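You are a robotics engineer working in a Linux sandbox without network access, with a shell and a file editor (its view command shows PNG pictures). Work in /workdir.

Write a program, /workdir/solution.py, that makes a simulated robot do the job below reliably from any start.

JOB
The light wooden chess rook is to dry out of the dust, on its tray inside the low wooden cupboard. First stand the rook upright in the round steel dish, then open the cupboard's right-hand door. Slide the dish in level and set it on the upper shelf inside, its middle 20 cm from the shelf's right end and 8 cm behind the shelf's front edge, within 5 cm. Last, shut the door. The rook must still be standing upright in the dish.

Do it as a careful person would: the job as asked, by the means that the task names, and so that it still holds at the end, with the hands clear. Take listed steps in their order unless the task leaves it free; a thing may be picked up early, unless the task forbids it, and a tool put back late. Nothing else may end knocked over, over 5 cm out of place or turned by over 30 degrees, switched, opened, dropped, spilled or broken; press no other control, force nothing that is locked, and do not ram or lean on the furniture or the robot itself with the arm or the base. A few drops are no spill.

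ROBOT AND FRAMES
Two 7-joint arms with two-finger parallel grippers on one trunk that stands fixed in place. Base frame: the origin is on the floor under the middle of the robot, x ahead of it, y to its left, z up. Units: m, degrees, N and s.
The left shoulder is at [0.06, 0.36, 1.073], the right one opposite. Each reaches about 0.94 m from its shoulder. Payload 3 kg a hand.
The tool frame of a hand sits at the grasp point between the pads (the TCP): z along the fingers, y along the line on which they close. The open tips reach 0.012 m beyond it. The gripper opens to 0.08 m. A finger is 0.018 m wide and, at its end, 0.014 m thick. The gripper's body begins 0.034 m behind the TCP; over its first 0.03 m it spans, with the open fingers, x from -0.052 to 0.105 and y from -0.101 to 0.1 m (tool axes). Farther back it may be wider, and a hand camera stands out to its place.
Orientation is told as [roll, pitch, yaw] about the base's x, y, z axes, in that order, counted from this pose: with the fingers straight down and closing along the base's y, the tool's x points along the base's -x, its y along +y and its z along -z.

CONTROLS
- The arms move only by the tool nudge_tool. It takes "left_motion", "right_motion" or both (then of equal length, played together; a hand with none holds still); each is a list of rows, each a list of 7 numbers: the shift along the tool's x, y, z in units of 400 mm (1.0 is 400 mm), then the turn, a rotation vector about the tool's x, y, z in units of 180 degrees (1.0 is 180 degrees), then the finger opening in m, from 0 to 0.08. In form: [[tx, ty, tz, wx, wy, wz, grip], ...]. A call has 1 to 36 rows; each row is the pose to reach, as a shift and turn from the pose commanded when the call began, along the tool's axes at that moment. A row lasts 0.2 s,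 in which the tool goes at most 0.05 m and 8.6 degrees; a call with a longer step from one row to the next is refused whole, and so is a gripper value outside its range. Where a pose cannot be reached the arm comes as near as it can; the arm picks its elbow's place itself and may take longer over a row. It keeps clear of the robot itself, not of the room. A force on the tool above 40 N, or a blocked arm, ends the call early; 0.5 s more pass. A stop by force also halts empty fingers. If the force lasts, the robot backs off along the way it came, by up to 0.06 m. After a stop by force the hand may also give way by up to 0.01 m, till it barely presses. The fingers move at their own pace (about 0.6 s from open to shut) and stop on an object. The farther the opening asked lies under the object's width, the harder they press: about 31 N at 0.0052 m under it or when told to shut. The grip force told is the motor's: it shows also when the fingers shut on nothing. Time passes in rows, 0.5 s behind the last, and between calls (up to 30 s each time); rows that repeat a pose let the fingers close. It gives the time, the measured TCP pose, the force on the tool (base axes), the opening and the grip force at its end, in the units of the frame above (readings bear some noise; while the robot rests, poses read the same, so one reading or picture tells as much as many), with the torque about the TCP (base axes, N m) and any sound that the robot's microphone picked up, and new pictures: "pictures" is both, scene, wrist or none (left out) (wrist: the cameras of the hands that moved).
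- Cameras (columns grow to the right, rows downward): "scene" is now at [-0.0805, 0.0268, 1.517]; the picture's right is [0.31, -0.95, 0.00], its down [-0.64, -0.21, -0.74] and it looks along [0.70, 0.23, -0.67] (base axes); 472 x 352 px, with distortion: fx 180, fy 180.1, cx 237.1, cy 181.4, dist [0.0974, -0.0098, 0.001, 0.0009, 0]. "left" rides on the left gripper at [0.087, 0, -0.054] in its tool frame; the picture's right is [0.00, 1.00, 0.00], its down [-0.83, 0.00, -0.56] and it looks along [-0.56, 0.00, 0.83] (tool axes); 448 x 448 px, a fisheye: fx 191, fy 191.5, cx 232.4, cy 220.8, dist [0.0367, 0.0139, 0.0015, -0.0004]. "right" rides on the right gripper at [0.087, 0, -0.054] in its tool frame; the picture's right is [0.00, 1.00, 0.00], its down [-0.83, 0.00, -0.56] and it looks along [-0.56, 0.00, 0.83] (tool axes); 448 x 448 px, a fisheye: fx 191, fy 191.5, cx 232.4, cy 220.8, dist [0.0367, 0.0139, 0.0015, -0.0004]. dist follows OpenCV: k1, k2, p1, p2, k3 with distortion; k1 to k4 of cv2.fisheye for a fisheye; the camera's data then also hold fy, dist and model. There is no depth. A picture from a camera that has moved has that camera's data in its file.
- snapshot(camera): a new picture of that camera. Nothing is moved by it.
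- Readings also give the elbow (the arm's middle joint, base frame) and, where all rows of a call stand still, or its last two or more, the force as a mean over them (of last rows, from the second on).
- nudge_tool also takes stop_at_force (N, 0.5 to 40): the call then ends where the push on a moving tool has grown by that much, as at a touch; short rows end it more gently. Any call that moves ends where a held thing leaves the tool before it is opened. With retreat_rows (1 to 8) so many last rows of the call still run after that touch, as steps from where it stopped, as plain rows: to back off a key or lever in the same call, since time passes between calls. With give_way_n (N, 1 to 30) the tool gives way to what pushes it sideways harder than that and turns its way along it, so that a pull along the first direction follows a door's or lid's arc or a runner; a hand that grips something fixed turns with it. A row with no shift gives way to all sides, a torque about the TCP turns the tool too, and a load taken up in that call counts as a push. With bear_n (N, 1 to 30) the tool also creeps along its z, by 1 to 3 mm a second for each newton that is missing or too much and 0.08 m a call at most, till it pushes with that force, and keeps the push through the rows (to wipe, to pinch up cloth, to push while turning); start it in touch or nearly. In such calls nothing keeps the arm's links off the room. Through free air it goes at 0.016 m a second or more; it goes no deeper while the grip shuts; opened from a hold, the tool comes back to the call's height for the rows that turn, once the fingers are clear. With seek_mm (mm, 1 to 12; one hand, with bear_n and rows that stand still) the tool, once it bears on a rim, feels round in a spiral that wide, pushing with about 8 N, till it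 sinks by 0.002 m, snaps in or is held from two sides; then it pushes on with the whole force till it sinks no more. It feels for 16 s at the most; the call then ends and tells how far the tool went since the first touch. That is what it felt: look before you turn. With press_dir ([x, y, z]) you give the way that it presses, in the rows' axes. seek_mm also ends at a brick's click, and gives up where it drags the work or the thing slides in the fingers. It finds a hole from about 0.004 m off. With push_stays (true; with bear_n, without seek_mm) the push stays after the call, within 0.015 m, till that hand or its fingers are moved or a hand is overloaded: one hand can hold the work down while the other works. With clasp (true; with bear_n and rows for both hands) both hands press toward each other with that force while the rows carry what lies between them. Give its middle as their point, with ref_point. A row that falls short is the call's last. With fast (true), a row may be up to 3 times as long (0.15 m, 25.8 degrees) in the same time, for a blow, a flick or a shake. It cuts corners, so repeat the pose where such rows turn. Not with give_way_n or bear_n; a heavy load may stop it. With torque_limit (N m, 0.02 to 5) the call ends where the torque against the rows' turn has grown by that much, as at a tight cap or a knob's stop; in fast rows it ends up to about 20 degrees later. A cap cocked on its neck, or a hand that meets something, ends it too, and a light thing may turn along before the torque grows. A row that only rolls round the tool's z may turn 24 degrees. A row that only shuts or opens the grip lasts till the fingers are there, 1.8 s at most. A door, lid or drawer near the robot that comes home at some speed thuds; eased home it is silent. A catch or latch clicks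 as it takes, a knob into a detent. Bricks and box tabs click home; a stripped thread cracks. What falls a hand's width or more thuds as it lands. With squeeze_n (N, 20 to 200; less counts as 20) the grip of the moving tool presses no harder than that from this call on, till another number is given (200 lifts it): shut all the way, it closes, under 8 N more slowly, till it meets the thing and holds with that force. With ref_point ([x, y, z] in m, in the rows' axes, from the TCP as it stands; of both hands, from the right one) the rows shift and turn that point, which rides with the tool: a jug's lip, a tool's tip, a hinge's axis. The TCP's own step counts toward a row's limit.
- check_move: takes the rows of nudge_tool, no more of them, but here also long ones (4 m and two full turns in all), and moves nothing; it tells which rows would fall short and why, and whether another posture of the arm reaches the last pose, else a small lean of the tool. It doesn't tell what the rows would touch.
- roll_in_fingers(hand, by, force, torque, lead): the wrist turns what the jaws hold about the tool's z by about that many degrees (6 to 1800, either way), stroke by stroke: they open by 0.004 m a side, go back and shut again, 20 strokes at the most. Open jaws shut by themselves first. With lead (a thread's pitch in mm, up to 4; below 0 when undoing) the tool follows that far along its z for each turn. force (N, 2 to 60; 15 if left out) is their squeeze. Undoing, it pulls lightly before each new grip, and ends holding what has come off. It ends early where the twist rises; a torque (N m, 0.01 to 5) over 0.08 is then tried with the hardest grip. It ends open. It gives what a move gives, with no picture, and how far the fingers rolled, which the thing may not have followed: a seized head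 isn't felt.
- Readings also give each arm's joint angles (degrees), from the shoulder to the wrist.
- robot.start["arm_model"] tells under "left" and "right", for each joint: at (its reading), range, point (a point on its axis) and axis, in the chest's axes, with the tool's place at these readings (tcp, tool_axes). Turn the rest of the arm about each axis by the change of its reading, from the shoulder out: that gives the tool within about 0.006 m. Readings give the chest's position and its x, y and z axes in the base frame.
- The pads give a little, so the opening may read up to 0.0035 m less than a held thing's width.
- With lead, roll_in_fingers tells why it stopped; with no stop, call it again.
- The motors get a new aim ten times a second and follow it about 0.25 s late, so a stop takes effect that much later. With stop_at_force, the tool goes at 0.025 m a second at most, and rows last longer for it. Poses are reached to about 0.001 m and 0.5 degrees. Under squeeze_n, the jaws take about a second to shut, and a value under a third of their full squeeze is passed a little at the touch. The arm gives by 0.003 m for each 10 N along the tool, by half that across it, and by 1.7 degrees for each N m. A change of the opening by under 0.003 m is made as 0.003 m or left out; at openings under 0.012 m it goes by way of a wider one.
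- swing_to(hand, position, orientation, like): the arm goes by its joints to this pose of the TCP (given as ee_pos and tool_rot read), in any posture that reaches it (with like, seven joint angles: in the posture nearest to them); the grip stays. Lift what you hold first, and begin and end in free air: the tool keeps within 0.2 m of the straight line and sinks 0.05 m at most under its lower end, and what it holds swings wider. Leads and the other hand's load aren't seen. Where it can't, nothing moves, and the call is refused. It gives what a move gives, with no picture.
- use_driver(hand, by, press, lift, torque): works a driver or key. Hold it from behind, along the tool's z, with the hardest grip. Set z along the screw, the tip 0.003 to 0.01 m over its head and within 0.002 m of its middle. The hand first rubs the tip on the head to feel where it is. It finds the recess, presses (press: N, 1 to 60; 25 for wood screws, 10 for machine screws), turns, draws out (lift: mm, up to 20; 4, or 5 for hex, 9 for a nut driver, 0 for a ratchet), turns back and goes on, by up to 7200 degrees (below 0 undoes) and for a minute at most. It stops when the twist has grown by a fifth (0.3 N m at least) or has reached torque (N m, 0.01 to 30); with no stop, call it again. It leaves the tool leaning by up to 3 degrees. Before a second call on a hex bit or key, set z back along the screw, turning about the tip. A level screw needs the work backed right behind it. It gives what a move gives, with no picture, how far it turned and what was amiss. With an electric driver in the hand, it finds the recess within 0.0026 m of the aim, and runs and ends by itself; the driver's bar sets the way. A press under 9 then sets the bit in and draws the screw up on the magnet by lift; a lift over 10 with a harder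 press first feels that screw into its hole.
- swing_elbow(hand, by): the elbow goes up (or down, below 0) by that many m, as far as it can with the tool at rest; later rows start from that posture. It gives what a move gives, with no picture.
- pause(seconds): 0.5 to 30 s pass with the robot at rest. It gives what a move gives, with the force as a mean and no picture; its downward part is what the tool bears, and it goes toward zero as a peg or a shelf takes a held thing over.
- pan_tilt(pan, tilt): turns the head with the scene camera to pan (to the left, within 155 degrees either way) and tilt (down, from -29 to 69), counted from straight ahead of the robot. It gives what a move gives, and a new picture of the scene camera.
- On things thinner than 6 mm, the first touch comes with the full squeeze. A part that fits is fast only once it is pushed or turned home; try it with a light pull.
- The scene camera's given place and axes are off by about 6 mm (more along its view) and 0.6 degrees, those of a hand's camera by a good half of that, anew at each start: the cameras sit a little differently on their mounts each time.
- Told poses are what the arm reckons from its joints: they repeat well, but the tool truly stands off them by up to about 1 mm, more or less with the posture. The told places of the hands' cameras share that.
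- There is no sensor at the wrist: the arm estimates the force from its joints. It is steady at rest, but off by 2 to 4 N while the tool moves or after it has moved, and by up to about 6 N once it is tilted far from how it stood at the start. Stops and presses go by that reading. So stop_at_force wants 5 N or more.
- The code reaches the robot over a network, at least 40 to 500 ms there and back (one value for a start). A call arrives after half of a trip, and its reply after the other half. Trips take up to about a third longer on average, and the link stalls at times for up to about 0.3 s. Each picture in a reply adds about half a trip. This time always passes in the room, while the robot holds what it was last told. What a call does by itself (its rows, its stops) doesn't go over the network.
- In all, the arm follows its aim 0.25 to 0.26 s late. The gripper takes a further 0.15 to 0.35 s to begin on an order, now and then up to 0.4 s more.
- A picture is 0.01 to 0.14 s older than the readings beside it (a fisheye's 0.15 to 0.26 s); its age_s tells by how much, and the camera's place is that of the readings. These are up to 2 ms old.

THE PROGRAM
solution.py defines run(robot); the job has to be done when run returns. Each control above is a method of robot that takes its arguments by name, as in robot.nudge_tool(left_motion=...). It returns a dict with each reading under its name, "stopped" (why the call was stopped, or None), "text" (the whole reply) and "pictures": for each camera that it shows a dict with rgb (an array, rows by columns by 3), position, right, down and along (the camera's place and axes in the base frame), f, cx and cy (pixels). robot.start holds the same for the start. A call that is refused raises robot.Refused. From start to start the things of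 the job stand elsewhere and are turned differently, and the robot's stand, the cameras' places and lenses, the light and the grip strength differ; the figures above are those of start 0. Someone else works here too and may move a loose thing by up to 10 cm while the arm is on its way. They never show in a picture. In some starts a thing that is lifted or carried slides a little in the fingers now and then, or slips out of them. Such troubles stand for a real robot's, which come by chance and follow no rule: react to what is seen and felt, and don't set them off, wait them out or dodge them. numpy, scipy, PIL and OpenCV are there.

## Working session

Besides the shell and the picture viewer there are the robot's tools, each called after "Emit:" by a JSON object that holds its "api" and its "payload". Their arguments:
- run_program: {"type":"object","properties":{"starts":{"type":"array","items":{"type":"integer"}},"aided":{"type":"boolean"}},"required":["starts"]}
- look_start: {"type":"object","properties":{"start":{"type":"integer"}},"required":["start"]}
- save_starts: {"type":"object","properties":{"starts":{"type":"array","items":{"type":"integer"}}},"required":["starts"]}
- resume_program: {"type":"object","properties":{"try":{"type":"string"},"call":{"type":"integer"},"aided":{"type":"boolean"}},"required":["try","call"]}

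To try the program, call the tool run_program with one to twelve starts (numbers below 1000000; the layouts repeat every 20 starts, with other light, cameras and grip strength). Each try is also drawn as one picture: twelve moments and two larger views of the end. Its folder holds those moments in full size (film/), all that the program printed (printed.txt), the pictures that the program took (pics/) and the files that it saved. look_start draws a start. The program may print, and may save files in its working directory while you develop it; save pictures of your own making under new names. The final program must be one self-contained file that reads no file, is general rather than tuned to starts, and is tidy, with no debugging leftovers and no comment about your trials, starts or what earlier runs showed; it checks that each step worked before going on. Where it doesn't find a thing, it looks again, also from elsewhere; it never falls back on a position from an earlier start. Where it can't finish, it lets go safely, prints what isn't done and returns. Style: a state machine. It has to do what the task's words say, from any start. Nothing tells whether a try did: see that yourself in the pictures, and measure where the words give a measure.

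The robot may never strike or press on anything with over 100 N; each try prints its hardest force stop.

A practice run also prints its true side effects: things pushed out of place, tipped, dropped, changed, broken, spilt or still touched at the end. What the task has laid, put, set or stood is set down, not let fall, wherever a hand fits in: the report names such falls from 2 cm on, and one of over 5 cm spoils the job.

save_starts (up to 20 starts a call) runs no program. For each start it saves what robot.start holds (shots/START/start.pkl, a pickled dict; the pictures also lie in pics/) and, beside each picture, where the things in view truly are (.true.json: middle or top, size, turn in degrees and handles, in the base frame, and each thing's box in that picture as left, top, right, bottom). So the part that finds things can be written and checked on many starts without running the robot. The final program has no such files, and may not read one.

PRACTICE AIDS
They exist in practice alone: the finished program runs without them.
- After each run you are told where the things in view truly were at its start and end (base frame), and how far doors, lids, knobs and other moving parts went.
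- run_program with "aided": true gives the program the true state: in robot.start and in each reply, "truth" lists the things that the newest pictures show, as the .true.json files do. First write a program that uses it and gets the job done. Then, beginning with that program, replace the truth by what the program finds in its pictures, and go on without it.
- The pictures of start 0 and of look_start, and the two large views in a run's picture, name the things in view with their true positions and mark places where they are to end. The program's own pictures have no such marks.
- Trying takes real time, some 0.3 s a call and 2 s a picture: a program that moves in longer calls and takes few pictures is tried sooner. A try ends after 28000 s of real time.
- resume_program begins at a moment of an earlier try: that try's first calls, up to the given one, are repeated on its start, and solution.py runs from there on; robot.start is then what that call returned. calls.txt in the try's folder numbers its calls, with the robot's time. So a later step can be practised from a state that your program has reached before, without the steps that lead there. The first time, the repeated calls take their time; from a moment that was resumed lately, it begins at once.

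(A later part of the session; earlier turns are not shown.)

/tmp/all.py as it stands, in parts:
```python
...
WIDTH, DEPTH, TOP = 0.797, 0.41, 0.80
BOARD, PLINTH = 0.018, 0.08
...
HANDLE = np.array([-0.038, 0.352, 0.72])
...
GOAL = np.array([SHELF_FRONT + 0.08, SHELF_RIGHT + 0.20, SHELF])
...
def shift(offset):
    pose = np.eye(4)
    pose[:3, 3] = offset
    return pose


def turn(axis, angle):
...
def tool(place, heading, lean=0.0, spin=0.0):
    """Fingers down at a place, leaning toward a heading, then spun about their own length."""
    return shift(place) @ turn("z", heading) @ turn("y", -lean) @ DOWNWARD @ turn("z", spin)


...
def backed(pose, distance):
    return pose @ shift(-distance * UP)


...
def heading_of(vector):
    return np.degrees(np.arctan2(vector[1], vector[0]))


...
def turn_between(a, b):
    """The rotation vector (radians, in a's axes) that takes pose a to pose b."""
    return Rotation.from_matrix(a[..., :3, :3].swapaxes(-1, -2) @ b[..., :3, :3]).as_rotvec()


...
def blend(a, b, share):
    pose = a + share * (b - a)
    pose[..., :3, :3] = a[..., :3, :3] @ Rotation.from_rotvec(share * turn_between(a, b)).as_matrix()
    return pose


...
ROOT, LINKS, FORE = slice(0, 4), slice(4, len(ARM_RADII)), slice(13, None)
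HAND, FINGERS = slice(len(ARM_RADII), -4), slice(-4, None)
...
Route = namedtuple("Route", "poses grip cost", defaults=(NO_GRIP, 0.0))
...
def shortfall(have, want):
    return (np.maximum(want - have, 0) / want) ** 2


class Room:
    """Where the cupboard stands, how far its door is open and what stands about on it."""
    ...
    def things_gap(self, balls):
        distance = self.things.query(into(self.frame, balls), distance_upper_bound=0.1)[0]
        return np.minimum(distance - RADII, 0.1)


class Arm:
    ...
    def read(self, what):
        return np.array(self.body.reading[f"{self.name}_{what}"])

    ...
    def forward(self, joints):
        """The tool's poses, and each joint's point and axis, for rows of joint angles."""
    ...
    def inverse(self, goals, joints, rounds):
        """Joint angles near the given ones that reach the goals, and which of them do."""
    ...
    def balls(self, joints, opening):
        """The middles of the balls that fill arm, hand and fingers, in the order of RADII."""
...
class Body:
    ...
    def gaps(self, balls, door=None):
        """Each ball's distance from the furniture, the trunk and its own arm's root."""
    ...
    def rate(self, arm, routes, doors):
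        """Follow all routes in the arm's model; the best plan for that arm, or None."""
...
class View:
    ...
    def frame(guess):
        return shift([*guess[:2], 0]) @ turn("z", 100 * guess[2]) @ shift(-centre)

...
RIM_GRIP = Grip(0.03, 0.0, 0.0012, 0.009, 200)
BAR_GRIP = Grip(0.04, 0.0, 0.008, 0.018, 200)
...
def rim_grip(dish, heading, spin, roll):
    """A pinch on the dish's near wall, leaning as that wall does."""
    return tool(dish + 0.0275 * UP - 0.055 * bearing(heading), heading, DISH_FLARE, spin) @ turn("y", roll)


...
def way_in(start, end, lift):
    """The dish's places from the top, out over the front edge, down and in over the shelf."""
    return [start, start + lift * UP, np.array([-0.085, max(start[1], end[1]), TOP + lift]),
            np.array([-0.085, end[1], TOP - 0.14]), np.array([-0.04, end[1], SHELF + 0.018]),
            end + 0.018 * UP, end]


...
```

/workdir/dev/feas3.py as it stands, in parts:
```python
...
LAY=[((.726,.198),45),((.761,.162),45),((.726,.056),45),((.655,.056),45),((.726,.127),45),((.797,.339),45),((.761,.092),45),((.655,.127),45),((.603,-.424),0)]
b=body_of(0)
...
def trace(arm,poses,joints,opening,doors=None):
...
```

```bash
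cd /workdir && cat > dev/e9.py <<'EOF'
exec(open('/workdir/dev/feas3.py').read().split("if __name__")[0])
rnd=np.random.default_rng(0)
for piv,yaw in LAY:
    b.room=Room(shift([*piv,0])@turn('z',yaw)); print('==',piv,yaw); b.room.door=83
    arm=b.arms[0 if yaw else 1]
    for short in (0,.015):
      for rl in (0,15,30,40):
        T=list(product(range(-90,91,15),(90,-90),{rl,-rl}))
        G=np.array([b.room.frame@rim_grip(GOAL+[-short,0,.018],*t) for t in T])
        N=60
        j=rnd.uniform([-60,40,-90,60,-160,-30,-200],[90,95,90,130,160,100,110],(N*len(T),7)); w=np.arange(len(j))%len(T)
        j,f=arm.inverse(G[w],j,40); j,w=j[f],w[f]
        g=b.gaps(arm.balls(j,.03)); sl=np.minimum(j-arm.low,arm.high-j)
        least=np.stack([g[:,LINKS].min(1),g[:,HAND].min(1)-.018,sl.min(1)],1)
        c=shortfall(least,np.array([.05,.02,30]))@[2,1,2]
        i=c.argmin(); k=np.where(least[:,2]>6,least[:,0],-1).argmax()
        print('  ',short,rl,T[w[i]],least[i],j[i].round().astype(int),'|',T[w[k]],least[k],j[k].round().astype(int))
EOF
python dev/e9.py
```

```text
== (0.726, 0.198) 45
   0 0 (0, 90, 0) [ 0.028  0.047 15.952] [ 20  83 -13  97  34 -12 -60] | (0, 90, 0) [0.028 0.047 8.593] [  14   90   -7   63  142  -19 -174]
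   0 15 (-30, 90, 15) [ 0.041  0.033 13.526] [ 23  85 -15  96  48 -14 -97] | (30, -90, 15) [0.041 0.042 8.597] [ 12  90   2  70  94 -22  75]
   0 30 (-60, 90, 30) [ 0.026  0.021 11.77 ] [  24   87  -31   82 -140    5   68] | (45, 90, -30) [0.076 0.029 6.66 ] [ 22  92 -11  84  50 -26 -32]
   0 40 (45, -90, 40) [ 0.03   0.028 17.892] [  12   81  -12   83 -145   25  -31] | (-75, -90, -40) [0.05  0.003 7.672] [  32   91  -35   85 -147   14 -108]
   0.015 0 (0, 90, 0) [ 0.04   0.048 16.272] [ 21  83 -11  98  43 -13 -67] | (0, 90, 0) [ 0.04   0.047 11.723] [  10   86    3   79   94  -21 -132]
   0.015 15 (-30, 90, 15) [ 0.048  0.033 14.229] [ 24  85 -14  99  46 -16 -94] | (30, 90, -15) [0.054 0.048 9.915] [ 24  89 -10  78  94 -13 -89]
   0.015 30 (-60, -90, -30) [ 0.032  0.024 11.212] [  28   88  -32   84 -143    5 -106] | (45, 90, -30) [0.073 0.038 7.148] [ 25  92 -13  87  47 -25 -25]
   0.015 40 (45, -90, 40) [ 0.035  0.033 19.401] [  11   80  -10   86 -144   28  -33] | (45, -90, 40) [ 0.045  0.033 14.892] [  25   84  -23   83 -144   20  -17]
== (0.761, 0.162) 45
   0 0 (-15, 90, 0) [ 0.024  0.03  15.281] [ 15  84  -7  91  41 -14 -86] | (0, 90, 0) [0.028 0.047 6.527] [ 39  92 -28  84  75   7 -79]
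   0 15 (15, 90, -15) [ 0.04   0.043 12.42 ] [ 16  87  -6  86  41 -17 -58] | (30, 90, -15) [0.041 0.042 7.621] [ 33  91 -23  83  47  -3 -30]
   0 30 (-60, 90, 30) [0.055 0.021 6.45 ] [  19   93   -9   81   65  -26 -144] | (-60, 90, 30) [0.055 0.021 6.45 ] [  19   93   -9   81   65  -26 -144]
   0 40 (45, -90, 40) [ 0.028  0.028 13.898] [  15   85  -14   74 -133   19  -40] | (-75, -90, -40) [0.037 0.003 6.405] [  32   93  -36   78 -132    8 -122]
   0.015 0 (-15, 90, 0) [ 0.036  0.03  15.79 ] [ 15  83  -5  92  44 -15 -89] | (0, 90, 0) [ 0.04   0.048 12.185] [ 32  87 -19  90  51  -2 -64]
   0.015 15 (15, 90, -15) [ 0.048  0.047 13.14 ] [ 17  86  -6  89  39 -19 -55] | (-30, 90, 15) [0.054 0.033 6.614] [  41   92  -27   88   73    1 -103]
   0.015 30 (-60, 90, 30) [0.045 0.024 7.047] [  24   92  -12   86   60  -25 -134] | (-60, 90, 30) [0.045 0.024 7.047] [  24   92  -12   86   60  -25 -134]
   0.015 40 (45, -90, 40) [ 0.035  0.033 14.118] [  20   85  -17   76 -132   19  -36] | (45, -90, 40) [0.045 0.033 6.274] [  34   93  -34   71 -130    8  -17]
== (0.726, 0.056) 45
   0 0 (-15, 90, 0) [ 0.024  0.03  15.235] [ 33  84  -9  92  57 -12 -85] | (0, 90, 0) [0.028 0.047 7.399] [ 54  92 -30  89  70   8 -62]
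   0 15 (15, 90, -15) [ 0.04   0.043 11.954] [ 35  87 -10  87  60 -15 -58] | (15, 90, -15) [ 0.04   0.043 10.331] [ 31  89  -4  77  86 -17 -89]
   0 30 (-60, 90, 30) [0.072 0.021 5.63 ] [  34   93   -8   78   89  -27 -156] | (-75, -90, -30) [ 0.039 -0.004  7.359] [  44   92  -34   79 -156    2  -90]
   0 40 (30, -90, 40) [ 0.035  0.027 16.67 ] [  31   82  -17   83 -147   23  -24] | (30, -90, 40) [0.068 0.027 6.182] [  50   93  -35   77 -152   12    7]
   0.015 0 (-15, 90, 0) [ 0.036  0.03  15.096] [ 34  84  -8  91  68 -13 -95] | (0, 90, 0) [0.04  0.047 6.624] [ 58  92 -31  90  75  10 -63]
   0.015 15 (15, 90, -15) [ 0.053  0.047 12.283] [ 35  87  -8  87  63 -16 -61] | (15, 90, -15) [0.053 0.047 9.125] [ 40  90 -13  76 103 -11 -96]
   0.015 30 (30, -90, 30) [ 0.018  0.042 17.792] [  27   81  -14   81 -127   14  -48] | (-75, 90, 30) [ 0.043 -0.003  7.45 ] [  47   92  -35   81 -156    2   92]
   0.015 40 (30, -90, 40) [ 0.038  0.032 18.229] [  29   81  -13   85 -146   26  -28] | (30, -90, 40) [0.067 0.032 9.457] [  48   90  -31   80 -148   15   -1]
== (0.655, 0.056) 45
   0 0 (0, 90, 0) [ 0.028  0.047 16.717] [ 44  82 -13 102  59 -10 -61] | (0, 90, 0) [ 0.028  0.047 16.363] [ 45  83 -14 101  64 -10 -66]
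   0 15 (-30, 90, 15) [ 0.041  0.033 13.29 ] [ 51  86 -17 101  74  -9 -97] | (30, 90, -15) [0.041 0.042 9.229] [  40   90  -11   74  126  -19 -106]
   0 30 (30, 90, -30) [ 0.037  0.021 14.591] [  48   84  -28   89 -146   10 -186] | (30, 90, -30) [ 0.051  0.021 11.353] [  53   88  -32   87 -152    7 -174]
   0 40 (45, -90, 40) [ 0.03   0.028 21.538] [  32   77  -12   94 -126   30  -32] | (30, -90, 40) [ 0.063  0.027 13.635] [  53   85  -29   95 -150   23    3]
   0.015 0 (0, 90, 0) [ 0.04   0.048 16.911] [ 46  82 -13 103  61 -10 -62] | (0, 90, 0) [ 0.04   0.048 14.068] [ 53  85 -18  98  85  -4 -79]
   0.015 15 (-30, -90, -15) [ 0.047  0.048 13.858] [ 52  85 -17 103  71 -10  87] | (30, 90, -15) [0.054 0.048 9.842] [ 58  89 -22  94  82  -4 -43]
   0.015 30 (30, -90, 30) [ 0.034  0.042 17.713] [  45   81  -24   92 -141   13  -16] | (45, 90, -30) [0.091 0.038 6.627] [ 48  92 -13  85  83 -24 -40]
   0.015 40 (45, -90, 40) [ 0.035  0.033 23.007] [  28   76   -7   96 -127   34  -35] | (30, 90, -40) [ 0.069  0.011 15.202] [  54   84  -27   96 -148   24 -179]
== (0.726, 0.127) 45
   0 0 (0, 90, 0) [ 0.028  0.047 14.457] [ 33  85 -17  95  45  -6 -58] | (0, -90, 0) [0.028 0.047 6.6  ] [ 16  92   1  60 128 -26  19]
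   0 15 (-30, -90, -15) [ 0.039  0.042 10.802] [ 39  88 -21  94  62  -6  85] | (-30, 90, 15) [0.041 0.033 6.589] [  25   92  -11   65  137  -22 -186]
   0 30 (30, -90, 30) [ 0.029  0.038 11.588] [  30   86  -25   76 -152    7  -15] | (30, -90, 30) [0.034 0.038 8.389] [  33   88  -27   76 -156    6   -9]
   0 40 (45, -90, 40) [ 0.03   0.028 16.337] [  24   83  -17   82 -131   22  -33] | (45, 90, -40) [0.04  0.011 8.365] [  38   91  -33   77 -130   10 -195]
   0.015 0 (0, 90, 0) [ 0.04   0.047 14.633] [ 35  84 -17  96  51  -6 -61] | (0, -90, 0) [0.04  0.053 7.852] [ 21  91  -3  63 134 -24  18]
   0.015 15 (-30, 90, 15) [ 0.047  0.033 11.776] [ 40  87 -20  96  60  -7 -93] | (-30, -90, -15) [0.054 0.048 6.673] [ 30  92 -16  66 149 -20 -12]
   0.015 30 (30, -90, 30) [ 0.035  0.042 12.735] [  33   85  -25   79 -151    8  -15] | (30, 90, -30) [0.047 0.029 7.302] [  37   88  -28   77 -157    6 -184]
   0.015 40 (45, -90, 40) [ 0.034  0.033 18.884] [  19   80  -10   85 -133   27  -38] | (-75, -90, -40) [0.049 0.003 7.471] [  43   92  -37   88 -131   10 -114]
== (0.797, 0.339) 45
   0 0 (0, 90, 0) [ 0.028  0.047 10.318] [  2  89 -16  78  16  -2 -58] | (0, 90, 0) [ 0.028  0.047 10.318] [  2  89 -16  78  16  -2 -58]
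   0 15 (15, 90, -15) [0.04  0.043 9.387] [ -8  90  -4  76  18 -12 -58] | (30, 90, -15) [0.041 0.042 6.594] [  4  92 -18  73  16  -4 -26]
   0 30 (15, -90, 30) [0.056 0.036 9.338] [ -5  90  -8  62 138  12   6] | (15, -90, 30) [0.059 0.036 6.446] [  9  93 -25  66 141  20  24]
   0 40 (15, -90, 40) [ 0.029  0.025 11.875] [-17  87   3  67 138  20 -11] | (15, -90, 40) [ 0.029  0.025 11.875] [-17  87   3  67 138  20 -11]
   0.015 0 (-15, -90, 0) [ 0.036  0.052 13.194] [ -8  86  -5  84  18 -10  95] | (0, 90, 0) [0.04  0.047 6.404] [ 14  93 -23  75  65   4 -93]
   0.015 15 (15, 90, -15) [ 0.051  0.047 10.63 ] [ -7  88  -4  80  17 -14 -56] | (-30, 90, 15) [0.054 0.033 8.312] [   8   91  -19   81   40   -6 -102]
   0.015 30 (15, -90, 30) [ 0.052  0.039 11.465] [ -7  88  -5  65 144  11  -4] | (15, -90, 30) [0.068 0.039 8.167] [ 10  91 -25  70 145  21  20]
   0.015 40 (15, -90, 40) [ 0.041  0.028 13.867] [ -8  85  -7  73 145  27  -5] | (15, 90, -40) [ 0.041 -0.    12.688] [   0   86  -15   74  148   31 -178]
== (0.761, 0.092) 45
   0 0 (-15, -90, 0) [ 0.024  0.045 12.87 ] [ 30  86 -13  86  61  -7  89] | (0, 90, 0) [0.028 0.047 7.073] [ 45  92 -29  85  61   8 -60]
   0 15 (-45, 90, 15) [ 0.034  0.027 10.965] [  30   88  -13   86   68  -12 -125] | (15, 90, -15) [0.04  0.043 7.912] [ 35  91 -16  77  78  -7 -74]
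   0 30 (30, 90, -30) [0.052 0.021 5.456] [ 23  94  -3  76  50 -27 -49] | (-75, -90, -30) [ 0.025 -0.004  9.8  ] [  30   89  -30   74 -146    3 -114]
   0 40 (30, -90, 40) [ 0.04   0.027 11.993] [  29   87  -22   74 -152   17  -17] | (30, 90, -40) [0.057 0.002 7.133] [  38   92  -31   71 -156   13 -181]
   0.015 0 (-15, -90, 0) [ 0.036  0.052 13.46 ] [ 31  86 -12  88  63  -8  88] | (0, 90, 0) [0.04  0.048 6.3  ] [ 49  93 -30  86  68   9 -62]
   0.015 15 (-45, 90, 15) [ 0.045  0.027 11.766] [  30   87  -11   87   69  -14 -126] | (15, -90, 15) [0.053 0.051 6.368] [ 18  93   6  64  96 -24  63]
   0.015 30 (30, 90, -30) [0.044 0.029 6.222] [ 28  93  -8  80  46 -26 -38] | (30, 90, -30) [0.044 0.029 6.222] [ 28  93  -8  80  46 -26 -38]
   0.015 40 (30, -90, 40) [ 0.046  0.032 13.503] [  30   85  -20   77 -150   19  -19] | (30, -90, 40) [0.072 0.032 6.417] [  43   93  -33   73 -155   12    3]
== (0.655, 0.127) 45
   0 0 (15, 90, 0) [ 0.024  0.045 16.937] [ 40  82 -19 105  41  -5 -34] | (0, 90, 0) [ 0.028  0.047 13.42 ] [  36   86  -17   83  148   -9 -159]
   0 15 (-15, 90, 15) [ 0.04   0.045 14.009] [ 47  85 -22 107  49  -4 -63] | (-30, 90, 15) [ 0.041  0.033 10.398] [  43   89  -23   87  147   -7 -178]
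   0 30 (-60, -90, -30) [ 0.03   0.021 15.843] [  38   83  -29   97 -137   10 -105] | (-45, 90, 30) [0.079 0.033 6.369] [  45   93  -18   92   99  -18 -137]
   0 40 (45, -90, 40) [ 0.035  0.028 20.909] [  29   78  -16   96 -138   29  -21] | (-75, 90, 40) [ 0.047  0.003 13.632] [  43   85  -30  101 -138   20   69]
   0.015 0 (15, 90, 0) [ 0.036  0.052 17.24 ] [ 42  82 -18 106  43  -6 -34] | (0, 90, 0) [ 0.04   0.047 13.706] [  39   85  -18   86  146   -8 -154]
   0.015 15 (-15, 90, 15) [ 0.053  0.047 12.655] [ 52  86 -23 106  63  -1 -72] | (-30, 90, 15) [0.054 0.033 9.064] [  45   88  -23   87  155   -7 -184]
   0.015 30 (-60, 90, 30) [ 0.037  0.024 14.978] [  42   84  -30   98 -138    9   79] | (-45, 90, 30) [0.091 0.04  6.694] [  47   92  -17   94   99  -18 -135]
   0.015 40 (45, -90, 40) [ 0.039  0.033 22.817] [  26   76  -12   99 -138   33  -25] | (-75, -90, -40) [0.066 0.003 8.01 ] [  53   91  -36  100 -140   14  -97]
== (0.603, -0.424) 0
   0 0 (0, -90, 0) [ 0.028  0.047 13.856] [ 24  85 -11  86  -9 -11 -56] | (0, 90, 0) [ 0.028  0.047 13.588] [   3   85    5   73  -96    6 -173]
   0 15 (15, -90, 15) [ 0.04   0.045 15.736] [  8  83   2  75 -99  15   1] | (30, -90, 15) [ 0.041  0.042 11.294] [  22   88   -2   82   38  -16 -133]
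   0 30 (15, -90, 30) [ 0.046  0.036 16.166] [ 15  83   1  76 -91  31   2] | (15, -90, 30) [0.059 0.036 6.041] [ 49  93 -35  83 -18   5 -31]
   0 40 (30, -90, 40) [ 0.055  0.027 15.71 ] [  14   83    2   77 -108   37    3] | (30, -90, 40) [ 0.059  0.027 14.479] [   4   85   14   78 -118   45    0]
   0.015 0 (0, -90, 0) [ 0.04   0.053 14.902] [ 24  84  -8  90   4 -14 -69] | (0, -90, 0) [ 0.04   0.053 13.158] [ 27  86 -20  84 -46 -13 -15]
   0.015 15 (0, 90, -15) [ 0.042  0.034 17.759] [  14   81   -1   79  -85   19 -172] | (30, 90, -15) [ 0.054  0.048 12.557] [ 27  86 -14  90   2 -18  90]
   0.015 30 (15, -90, 30) [ 0.05   0.039 17.591] [ 19  81  -3  79 -90  28   5] | (45, 90, -30) [0.091 0.038 6.123] [ 28  92  -8  81  37 -27  43]
   0.015 40 (30, -90, 40) [ 0.06   0.032 17.187] [  15   82    2   80 -110   37    7] | (30, -90, 40) [ 0.064  0.032 15.573] [   3   83   16   81 -120   47    2]
```

```bash
cd /workdir && cat > dev/e10.py <<'EOF'
exec(open('/workdir/dev/feas3.py').read().split("if __name__")[0])
for piv,t,j in [((.726,.056),(0,90,0),[ 33,84,-9,92,57,-12,-70]),((.655,.056),(0,90,0),[ 44,82,-13,102,59,-10,-61])]:
  for y in (.279,):
    b.room=Room(shift([*piv,0])@turn('z',45)); b.room.door=83; print(piv,y)
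    pl=way_in(np.array([.134,.279,.8]),GOAL,.018); pl[2][1]=y
    trace(b.arms[0],[rim_grip(p,*t) for p in pl[::-1]],np.array(j,float),.03)
EOF
python dev/e10.py
```

```text
(0.726, 0.056) 0.279
  leg 1 1.00 True [ 52  90 -28  90  66   7 -60] link 16 0.028 furn hand 2 0.065 furn
  leg 2 0.25 True [ 56  89 -27  93  67   5 -58] link 13 0.056 furn hand 16 0.066 furn
  leg 2 0.50 True [ 61  88 -26  96  68   5 -54] link 13 0.077 furn hand 16 0.075 furn
  leg 2 0.75 True [ 66  87 -25  99  68   5 -50] link 13 0.096 furn hand 16 0.097 furn
  leg 2 1.00 True [ 72  87 -26 101  68   6 -46] link 10 0.100 trunk hand 10 0.124 furn
  leg 3 0.25 True [ 75  79 -27 109  69   6 -47] link 12 0.117 trunk hand 18 0.118 furn
  leg 3 0.50 True [ 79  72 -30 116  68   8 -46] link 6 0.105 trunk hand 11 0.101 furn
  leg 3 0.75 True [ 85  65 -34 123  66  11 -44] link 6 0.080 trunk hand 11 0.088 furn
  leg 3 1.00 True [ 91  60 -40 129  62  15 -41] link 6 0.053 trunk hand 10 0.083 furn
  leg 4 0.25 True [ 96  54 -45 135  60  16 -41] link 6 0.035 trunk hand 10 0.082 furn
  leg 4 0.50 True [103  49 -52 141  57  18 -40] link 6 0.014 trunk hand 10 0.092 furn
  leg 4 0.75 True [111  45 -61 146  52  21 -39] link 6 -0.006 trunk hand 10 0.113 furn
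  leg 4 1.00 True [121  42 -72 151  47  24 -37] link 6 -0.015 trunk hand 10 0.141 furn
  leg 5 0.20 True [112  41 -70 150  47  22 -43] link 6 0.011 trunk hand 10 0.118 furn
  leg 5 0.40 True [103  40 -67 148  47  19 -49] link 6 0.047 trunk hand 8 0.101 furn
  leg 5 0.60 True [ 94  39 -64 145  47  18 -54] link 6 0.087 trunk hand 6 0.085 furn
  leg 5 0.80 True [ 85  39 -61 141  47  17 -59] link 6 0.125 trunk hand 4 0.069 furn
  leg 5 1.00 True [ 76  40 -59 137  47  17 -63] link 5 0.151 trunk hand 0 0.052 furn
  leg 6 1.00 True [ 72  41 -54 136  49  15 -65] link 5 0.156 trunk hand 2 0.037 furn
(0.655, 0.056) 0.279
  leg 1 1.00 True [ 44  82 -13 102  59 -10 -61] link 16 0.028 furn hand 2 0.065 furn
  leg 2 0.25 True [ 49  82 -13 104  61 -11 -59] link 13 0.059 furn hand 16 0.066 furn
  leg 2 0.50 True [ 55  81 -13 106  64 -10 -56] link 13 0.079 furn hand 16 0.075 furn
  leg 2 0.75 True [ 62  81 -14 108  67  -8 -52] link 13 0.080 trunk hand 16 0.097 furn
  leg 2 1.00 True [ 70  82 -16 109  69  -5 -47] link 12 0.058 trunk hand 10 0.124 furn
  leg 3 0.25 True [ 74  74 -17 117  70  -4 -47] link 13 0.049 trunk hand 18 0.118 furn
  leg 3 0.50 True [ 80  66 -22 125  69   0 -45] link 14 0.047 trunk hand 11 0.101 furn
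  leg 3 0.75 True [ 88  60 -28 132  67   4 -42] link 6 0.053 trunk hand 11 0.088 furn
  leg 3 1.00 True [ 97  54 -36 138  63  10 -37] link 6 0.016 trunk hand 10 0.083 furn
  leg 4 0.25 True [103  48 -42 144  60  11 -35] link 6 -0.005 trunk hand 10 0.082 furn
  leg 4 0.50 True [112  43 -51 151  56  14 -33] link 6 -0.021 trunk hand 10 0.092 furn
  leg 4 0.75 True [124  39 -63 156  50  18 -30] link 6 -0.009 trunk hand 10 0.113 furn
  leg 4 1.00 True [138  38 -79 161  44  23 -27] link 6 0.021 trunk hand 10 0.141 furn
  leg 5 0.20 True [129  36 -77 161  44  19 -34] link 6 0.009 trunk hand 10 0.118 furn
  leg 5 0.40 True [119  34 -74 159  43  15 -40] link 6 0.020 trunk hand 8 0.101 furn
  leg 5 0.60 True [107  32 -71 157  42  12 -46] link 6 0.054 trunk hand 6 0.085 furn
  leg 5 0.80 True [ 96  31 -66 154  40  10 -51] link 6 0.094 trunk hand 4 0.069 furn
  leg 5 1.00 True [ 84  30 -62 151  39   9 -56] link 13 0.129 root hand 0 0.052 furn
  leg 6 1.00 True [ 78  31 -55 150  41   6 -57] link 13 0.135 root hand 2 0.037 furn
```

```bash
cd /workdir && cat > dev/e11.py <<'EOF'
exec(open('/workdir/dev/feas3.py').read().split("if __name__")[0])
def back(arm,routes,seedlist):
    keys = b.room.frame @ np.array([route.poses[::-1] for route in routes])
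    joints=seedlist(keys[:,0])
    which = np.arange(len(joints)) % len(routes)
    first, fine = arm.inverse(keys[which, 0], joints, 30)
    which, first, joints = which[fine], first[fine], first[fine]
    least = np.full((len(which), 5), np.inf)
    stops = [(0, 0, 0.0)]
    for leg in range(1, keys.shape[1]):
        a, c = keys[:, leg - 1], keys[:, leg]
        size = max(np.linalg.norm((a - c)[:, :3, 3], axis=1).max() / 0.05, np.linalg.norm(turn_between(a, c), axis=1).max() / 0.25)
        stops += [(leg - 1, leg, share) for share in np.linspace(0, 1, int(size) + 2)[1:]]
    for a, c, share in stops:
        if not len(which): return
        before = joints
        joints, fine = arm.inverse(blend(keys[which, a], keys[which, c], share), joints, 5)
        balls = arm.balls(joints, .03)
        gap = b.gaps(balls)
        slack = np.minimum(joints - arm.low, arm.high - joints)
        least = np.minimum(least, np.stack([gap[:, LINKS].min(1), gap[:, HAND].min(1), b.room.things_gap(balls).min(1), slack.min(1), 45 - np.abs(joints - before).max(1)], axis=1))
        ok=fine&(least[:,0]>.008)&(least[:,1]>.002)&(least[:,3:]>0).all(1)
        which, first, joints, least = which[ok], first[ok], joints[ok], least[ok]
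    if not len(which): return
    cost = shortfall(least, np.array([0.05, 0.02, 0.02, 30, 30])) @ [2, 1, 2, 2, 1]
    i=cost.argmin(); return which[i],round(cost[i],2),least[i][[0,1,3,4]],joints[i].round().astype(int),first[i].round().astype(int),len(cost)
for piv,yaw in [LAY[i] for i in (2,3,7,6,5)]:
    b.room=Room(shift([*piv,0])@turn('z',yaw)); print('==',piv,yaw); b.room.door=83
    arm=b.arms[0 if yaw else 1]
    def seeds(goals):
        facing = heading_of((goals[:, :2, 3] - arm.points[0, :2]).T) * np.sign(arm.axes[0, 2]); found=[]
        for elbow,wrist in product((-30,-20,-10,0,10),(0,)):
            joints = np.tile([-1.2 * elbow, 80.0, elbow, 95, wrist, 0, -45], (len(goals), 1)); joints[:, 0] += facing
            poses, _, axes = arm.forward(joints)
            aside, ahead = (np.sum(goals[:, :3, 0] * poses[:, :3, i], axis=1) for i in (1, 0))
            joints[:, 6] += heading_of((ahead, aside)) * np.sum(axes[:, 6] * poses[:, :3, 2], axis=1); found.append(joints)
        return np.concatenate(found)
    for dish in ([.134,.279,.8],[.09,.38,.8]):
      for X,Y in ((-.085,None),(-.062,None),(-.062,.22)):
        pl=way_in(np.array(dish),GOAL,.018); pl[2][0]=pl[3][0]=X
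        if Y: pl[2][1]=Y
        R=[];T=[]
        for first,last,spin,roll in product(range(-60,61,30),range(-30,31,15),(90,-90),(-15,0,15)):
            hs=[first]*2+[last]*5
            poses=[rim_grip(p,h,spin,roll) for p,h in zip(pl,hs)]; R.append(Route(poses,RIM_GRIP)); T.append((first,last,spin,roll))
        t=time.time(); r=back(arm,R,seeds); print('  ',dish[:2],X,Y,r and (T[r[0]],*r[1:]),'%.1f'%(time.time()-t))
EOF
python dev/e11.py | sed 's/array//g;s/np.float64//g'
```

```text
== (0.726, 0.056) 45
   [0.134, 0.279] -0.085 None None 0.2
   [0.134, 0.279] -0.062 None None 0.1
   [0.134, 0.279] -0.062 0.22 None 0.2
   [0.09, 0.38] -0.085 None None 0.2
   [0.09, 0.38] -0.062 None None 0.2
   [0.09, 0.38] -0.062 0.22 None 0.2
== (0.655, 0.056) 45
   [0.134, 0.279] -0.085 None None 0.1
   [0.134, 0.279] -0.062 None None 0.1
   [0.134, 0.279] -0.062 0.22 None 0.1
   [0.09, 0.38] -0.085 None None 0.1
   [0.09, 0.38] -0.062 None None 0.1
   [0.09, 0.38] -0.062 0.22 None 0.1
== (0.655, 0.127) 45
   [0.134, 0.279] -0.085 None ((30, 30, 90, -15), (2.24), ([ 0.011,  0.028,  8.441, 26.415]), ([ 58,  28, -45, 150,  30,  -6, -29]), ([ 37,  87, -18, 103,  27, -18,  -7]), 4) 0.2
   [0.134, 0.279] -0.062 None ((60, 30, -90, 15), (2.02), ([ 0.014,  0.023,  9.169, 26.032]), ([  76,   49,  -62,  137,   43,   22, -185]), ([  37,   87,  -18,  103,   27,  -18, -187]), 5) 0.2
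   [0.134, 0.279] -0.062 0.22 None 0.2
   [0.09, 0.38] -0.085 None ((0, 0, -90, 0), (2.07), ([ 0.026,  0.047,  4.   , 20.846]), ([ 24,  12, -11, 165,  65, -18,  84]), ([ 27,  84,  -7, 103,  48, -19, 115]), 1) 0.2
   [0.09, 0.38] -0.062 None ((0, 0, -90, 0), (2.01), ([ 0.028,  0.047,  4.   , 20.048]), ([ 26,  12, -12, 165,  64, -18,  85]), ([ 27,  84,  -7, 103,  48, -19, 115]), 1) 0.2
   [0.09, 0.38] -0.062 0.22 None 0.2
== (0.761, 0.092) 45
   [0.134, 0.279] -0.085 None ((0, 30, 90, -15), (2.6), ([ 0.011,  0.036,  5.282, 30.175]), ([ 19,  26, -17, 139,  -6, -10, -37]), ([ 38,  94, -26,  81,  21,   0,   2]), 6) 0.2
   [0.134, 0.279] -0.062 None ((0, 30, 90, -15), (2.6), ([ 0.011,  0.036,  5.282, 31.089]), ([ 19,  26, -17, 139,  -5, -10, -38]), ([ 38,  94, -26,  81,  21,   0,   2]), 7) 0.2
   [0.134, 0.279] -0.062 0.22 ((0, 30, 90, -15), (2.6), ([ 0.011,  0.036,  5.282, 30.424]), ([ 19,  26, -16, 139,  -1, -10, -41]), ([ 38,  94, -26,  81,  21,   0,   2]), 7) 0.2
   [0.09, 0.38] -0.085 None ((0, 30, 90, -15), (2.6), ([ 0.011,  0.042,  5.282, 28.266]), ([ 30,  21, -37, 157, -25, -22, -24]), ([ 38,  94, -26,  81,  21,   0,   2]), 6) 0.2
   [0.09, 0.38] -0.062 None ((0, 30, 90, -15), (2.6), ([ 0.011,  0.042,  5.282, 28.73 ]), ([ 30,  21, -36, 157, -24, -22, -25]), ([ 38,  94, -26,  81,  21,   0,   2]), 6) 0.2
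   [0.09, 0.38] -0.062 0.22 ((0, 30, 90, -15), (2.6), ([ 0.011,  0.042,  5.282, 30.573]), ([ 26,  20, -31, 157, -18, -22, -31]), ([ 38,  94, -26,  81,  21,   0,   2]), 6) 0.2
== (0.797, 0.339) 45
   [0.134, 0.279] -0.085 None ((-30, -15, 90, 15), (1.71), ([ 0.034,  0.028,  4.081, 31.075]), ([  5,  36, -27, 123,   2,   2, -89]), ([ 10,  95, -27,  74,  10,   5, -53]), 101) 0.4
   [0.134, 0.279] -0.062 None ((-30, -15, 90, 15), (1.71), ([ 0.034,  0.028,  4.081, 32.473]), ([  5,  36, -27, 123,   1,   2, -88]), ([ 10,  95, -27,  74,  10,   5, -53]), 101) 0.4
   [0.134, 0.279] -0.062 0.22 ((-30, -15, 90, 15), (1.71), ([ 0.034,  0.028,  4.081, 35.293]), ([  5,  36, -27, 123,   3,   2, -90]), ([ 10,  95, -27,  74,  10,   5, -53]), 101) 0.4
   [0.09, 0.38] -0.085 None ((-30, -15, 90, 15), (1.71), ([ 0.034,  0.039,  4.081, 29.566]), ([ -5,  28, -27, 138, -12,  -8, -87]), ([ 10,  95, -27,  74,  10,   5, -53]), 100) 0.4
   [0.09, 0.38] -0.062 None ((-30, -15, 90, 15), (1.71), ([ 0.034,  0.039,  4.081, 31.36 ]), ([ -5,  28, -27, 138, -11,  -8, -87]), ([ 10,  95, -27,  74,  10,   5, -53]), 97) 0.4
   [0.09, 0.38] -0.062 0.22 ((-30, -15, 90, 15), (1.71), ([ 0.034,  0.039,  4.081, 33.326]), ([ -5,  28, -26, 138,  -7,  -8, -90]), ([ 10,  95, -27,  74,  10,   5, -53]), 101) 0.4
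```

```bash
cd /workdir && cat > dev/e12.py <<'EOF'
exec(open('/workdir/dev/feas3.py').read().split("if __name__")[0])
def bar(angles):
    R=[];T=[]
    for (lean, spin), h in product(((28,0),(40, 0), (55, 0), (62, 180), (75, 180)), range(-30, 46, 15)):
        poses = [turn("z", angle) @ tool(HANDLE, h, lean, spin) for angle in angles]
        R.append(Route([backed(poses[0], 0.05), *poses, backed(poses[-1], 0.05)], BAR_GRIP)); T.append((lean,spin,h))
    return R,T
def edge(angles):
    R=[];T=[]
    for r,h,lean,spin in product((.2,.25,.3,.35),(-90,),(-20,0,20,),(0,180)):
        poses = [turn("z", angle) @ tool((BOARD/2,r,TOP-.012), h, lean, spin) for angle in angles]
        R.append(Route([backed(poses[0], 0.05), *poses, backed(poses[-1], 0.05)], BAR_GRIP,abs(lean)/100+abs(r-.3))); T.append((r,lean,spin))
    return R,T
for piv,yaw in LAY[::-1]:
    b.room=Room(shift([*piv,0])@turn('z',yaw)); print('==',piv,yaw)
    for f,a0,a1 in ((bar,0,15),(bar,0,25),(edge,15,90),(edge,25,90)):
        angles=list(np.linspace(a0,a1,9)); R,T=f(angles)
        out=[]
        for arm in b.arms:
            p=b.rate(arm,R,[a0,*angles,a1]); out.append(p and (arm.name,[t for t,r in zip(T,R) if r.poses is p.poses][0],round(float(p.cost),2)))
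        print('  ',f.__name__,a0,a1,out)
EOF
python dev/e12.py
```

```text
== (0.603, -0.424) 0
   bar 0 15 [('left', (62, 180, 15), 0.23), ('right', (62, 180, 0), 1.2)]
   bar 0 25 [('left', (62, 180, 15), 0.23), ('right', (28, 0, 15), 1.4)]
   edge 15 90 [('left', (0.35, 20, 0), 0.8), ('right', (0.2, -20, 0), 0.69)]
   edge 25 90 [('left', (0.35, 20, 0), 0.95), ('right', (0.2, -20, 0), 0.69)]
== (0.655, 0.127) 45
   bar 0 15 [('left', (75, 180, 30), 0.22), ('right', (28, 0, 15), 0.82)]
   bar 0 25 [('left', (75, 180, 30), 0.22), ('right', (40, 0, 30), 0.83)]
   edge 15 90 [('left', (0.2, 0, 0), 0.24), ('right', (0.3, 0, 0), 0.13)]
   edge 25 90 [('left', (0.2, 0, 0), 0.27), ('right', (0.3, 0, 0), 0.1)]
== (0.761, 0.092) 45
   bar 0 15 [('left', (62, 180, 15), 0.2), ('right', (75, 180, 30), 0.39)]
   bar 0 25 [('left', (62, 180, 15), 0.2), ('right', (75, 180, 30), 0.39)]
   edge 15 90 [('left', (0.3, 0, 0), 0.1), ('right', (0.3, 0, 0), 0.1)]
   edge 25 90 [('left', (0.3, 0, 0), 0.13), ('right', (0.3, 0, 0), 0.08)]
== (0.797, 0.339) 45
   bar 0 15 [('left', (62, 180, 15), 0.18), None]
   bar 0 25 [('left', (62, 180, 15), 0.18), None]
   edge 15 90 [('left', (0.3, 0, 0), 0.12), None]
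   edge 25 90 [('left', (0.3, 0, 0), 0.11), None]
== (0.726, 0.127) 45
   bar 0 15 [('left', (62, 180, 15), 0.2), ('right', (55, 0, 30), 0.49)]
   bar 0 25 [('left', (62, 180, 15), 0.2), ('right', (55, 0, 30), 0.49)]
   edge 15 90 [('left', (0.25, 0, 0), 0.15), ('right', (0.3, 0, 0), 0.11)]
   edge 25 90 [('left', (0.25, 0, 0), 0.17), ('right', (0.3, 0, 0), 0.09)]
== (0.655, 0.056) 45
   bar 0 15 [('left', (62, 180, 15), 0.22), ('right', (40, 0, 30), 0.86)]
   bar 0 25 [('left', (62, 180, 15), 0.22), ('right', (40, 0, 30), 0.86)]
   edge 15 90 [('left', (0.2, 0, 0), 0.21), ('right', (0.25, 0, 0), 0.15)]
   edge 25 90 [('left', (0.2, 0, 0), 0.23), ('right', (0.25, 0, 0), 0.15)]
== (0.726, 0.056) 45
   bar 0 15 [('left', (62, 180, 15), 0.2), ('right', (75, 180, 30), 0.49)]
   bar 0 25 [('left', (62, 180, 15), 0.2), ('right', (75, 180, 30), 0.49)]
   edge 15 90 [('left', (0.25, 0, 0), 0.16), ('right', (0.3, 0, 0), 0.09)]
   edge 25 90 [('left', (0.25, 0, 0), 0.18), ('right', (0.3, 0, 0), 0.09)]
== (0.761, 0.162) 45
   bar 0 15 [('left', (62, 180, 15), 0.19), ('right', (40, 0, 15), 0.87)]
   bar 0 25 [('left', (62, 180, 15), 0.19), ('right', (40, 0, 15), 0.87)]
   edge 15 90 [('left', (0.25, 0, 0), 0.14), None]
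   edge 25 90 [('left', (0.25, 0, 0), 0.16), ('right', (0.3, 0, 0), 0.1)]
== (0.726, 0.198) 45
   bar 0 15 [('left', (75, 180, 30), 0.22), ('right', (40, 0, 15), 1.78)]
   bar 0 25 [('left', (75, 180, 30), 0.22), ('right', (40, 0, 15), 1.78)]
   edge 15 90 [('left', (0.25, 0, 0), 0.17), None]
   edge 25 90 [('left', (0.25, 0, 0), 0.2), ('right', (0.3, 0, 0), 0.12)]
```

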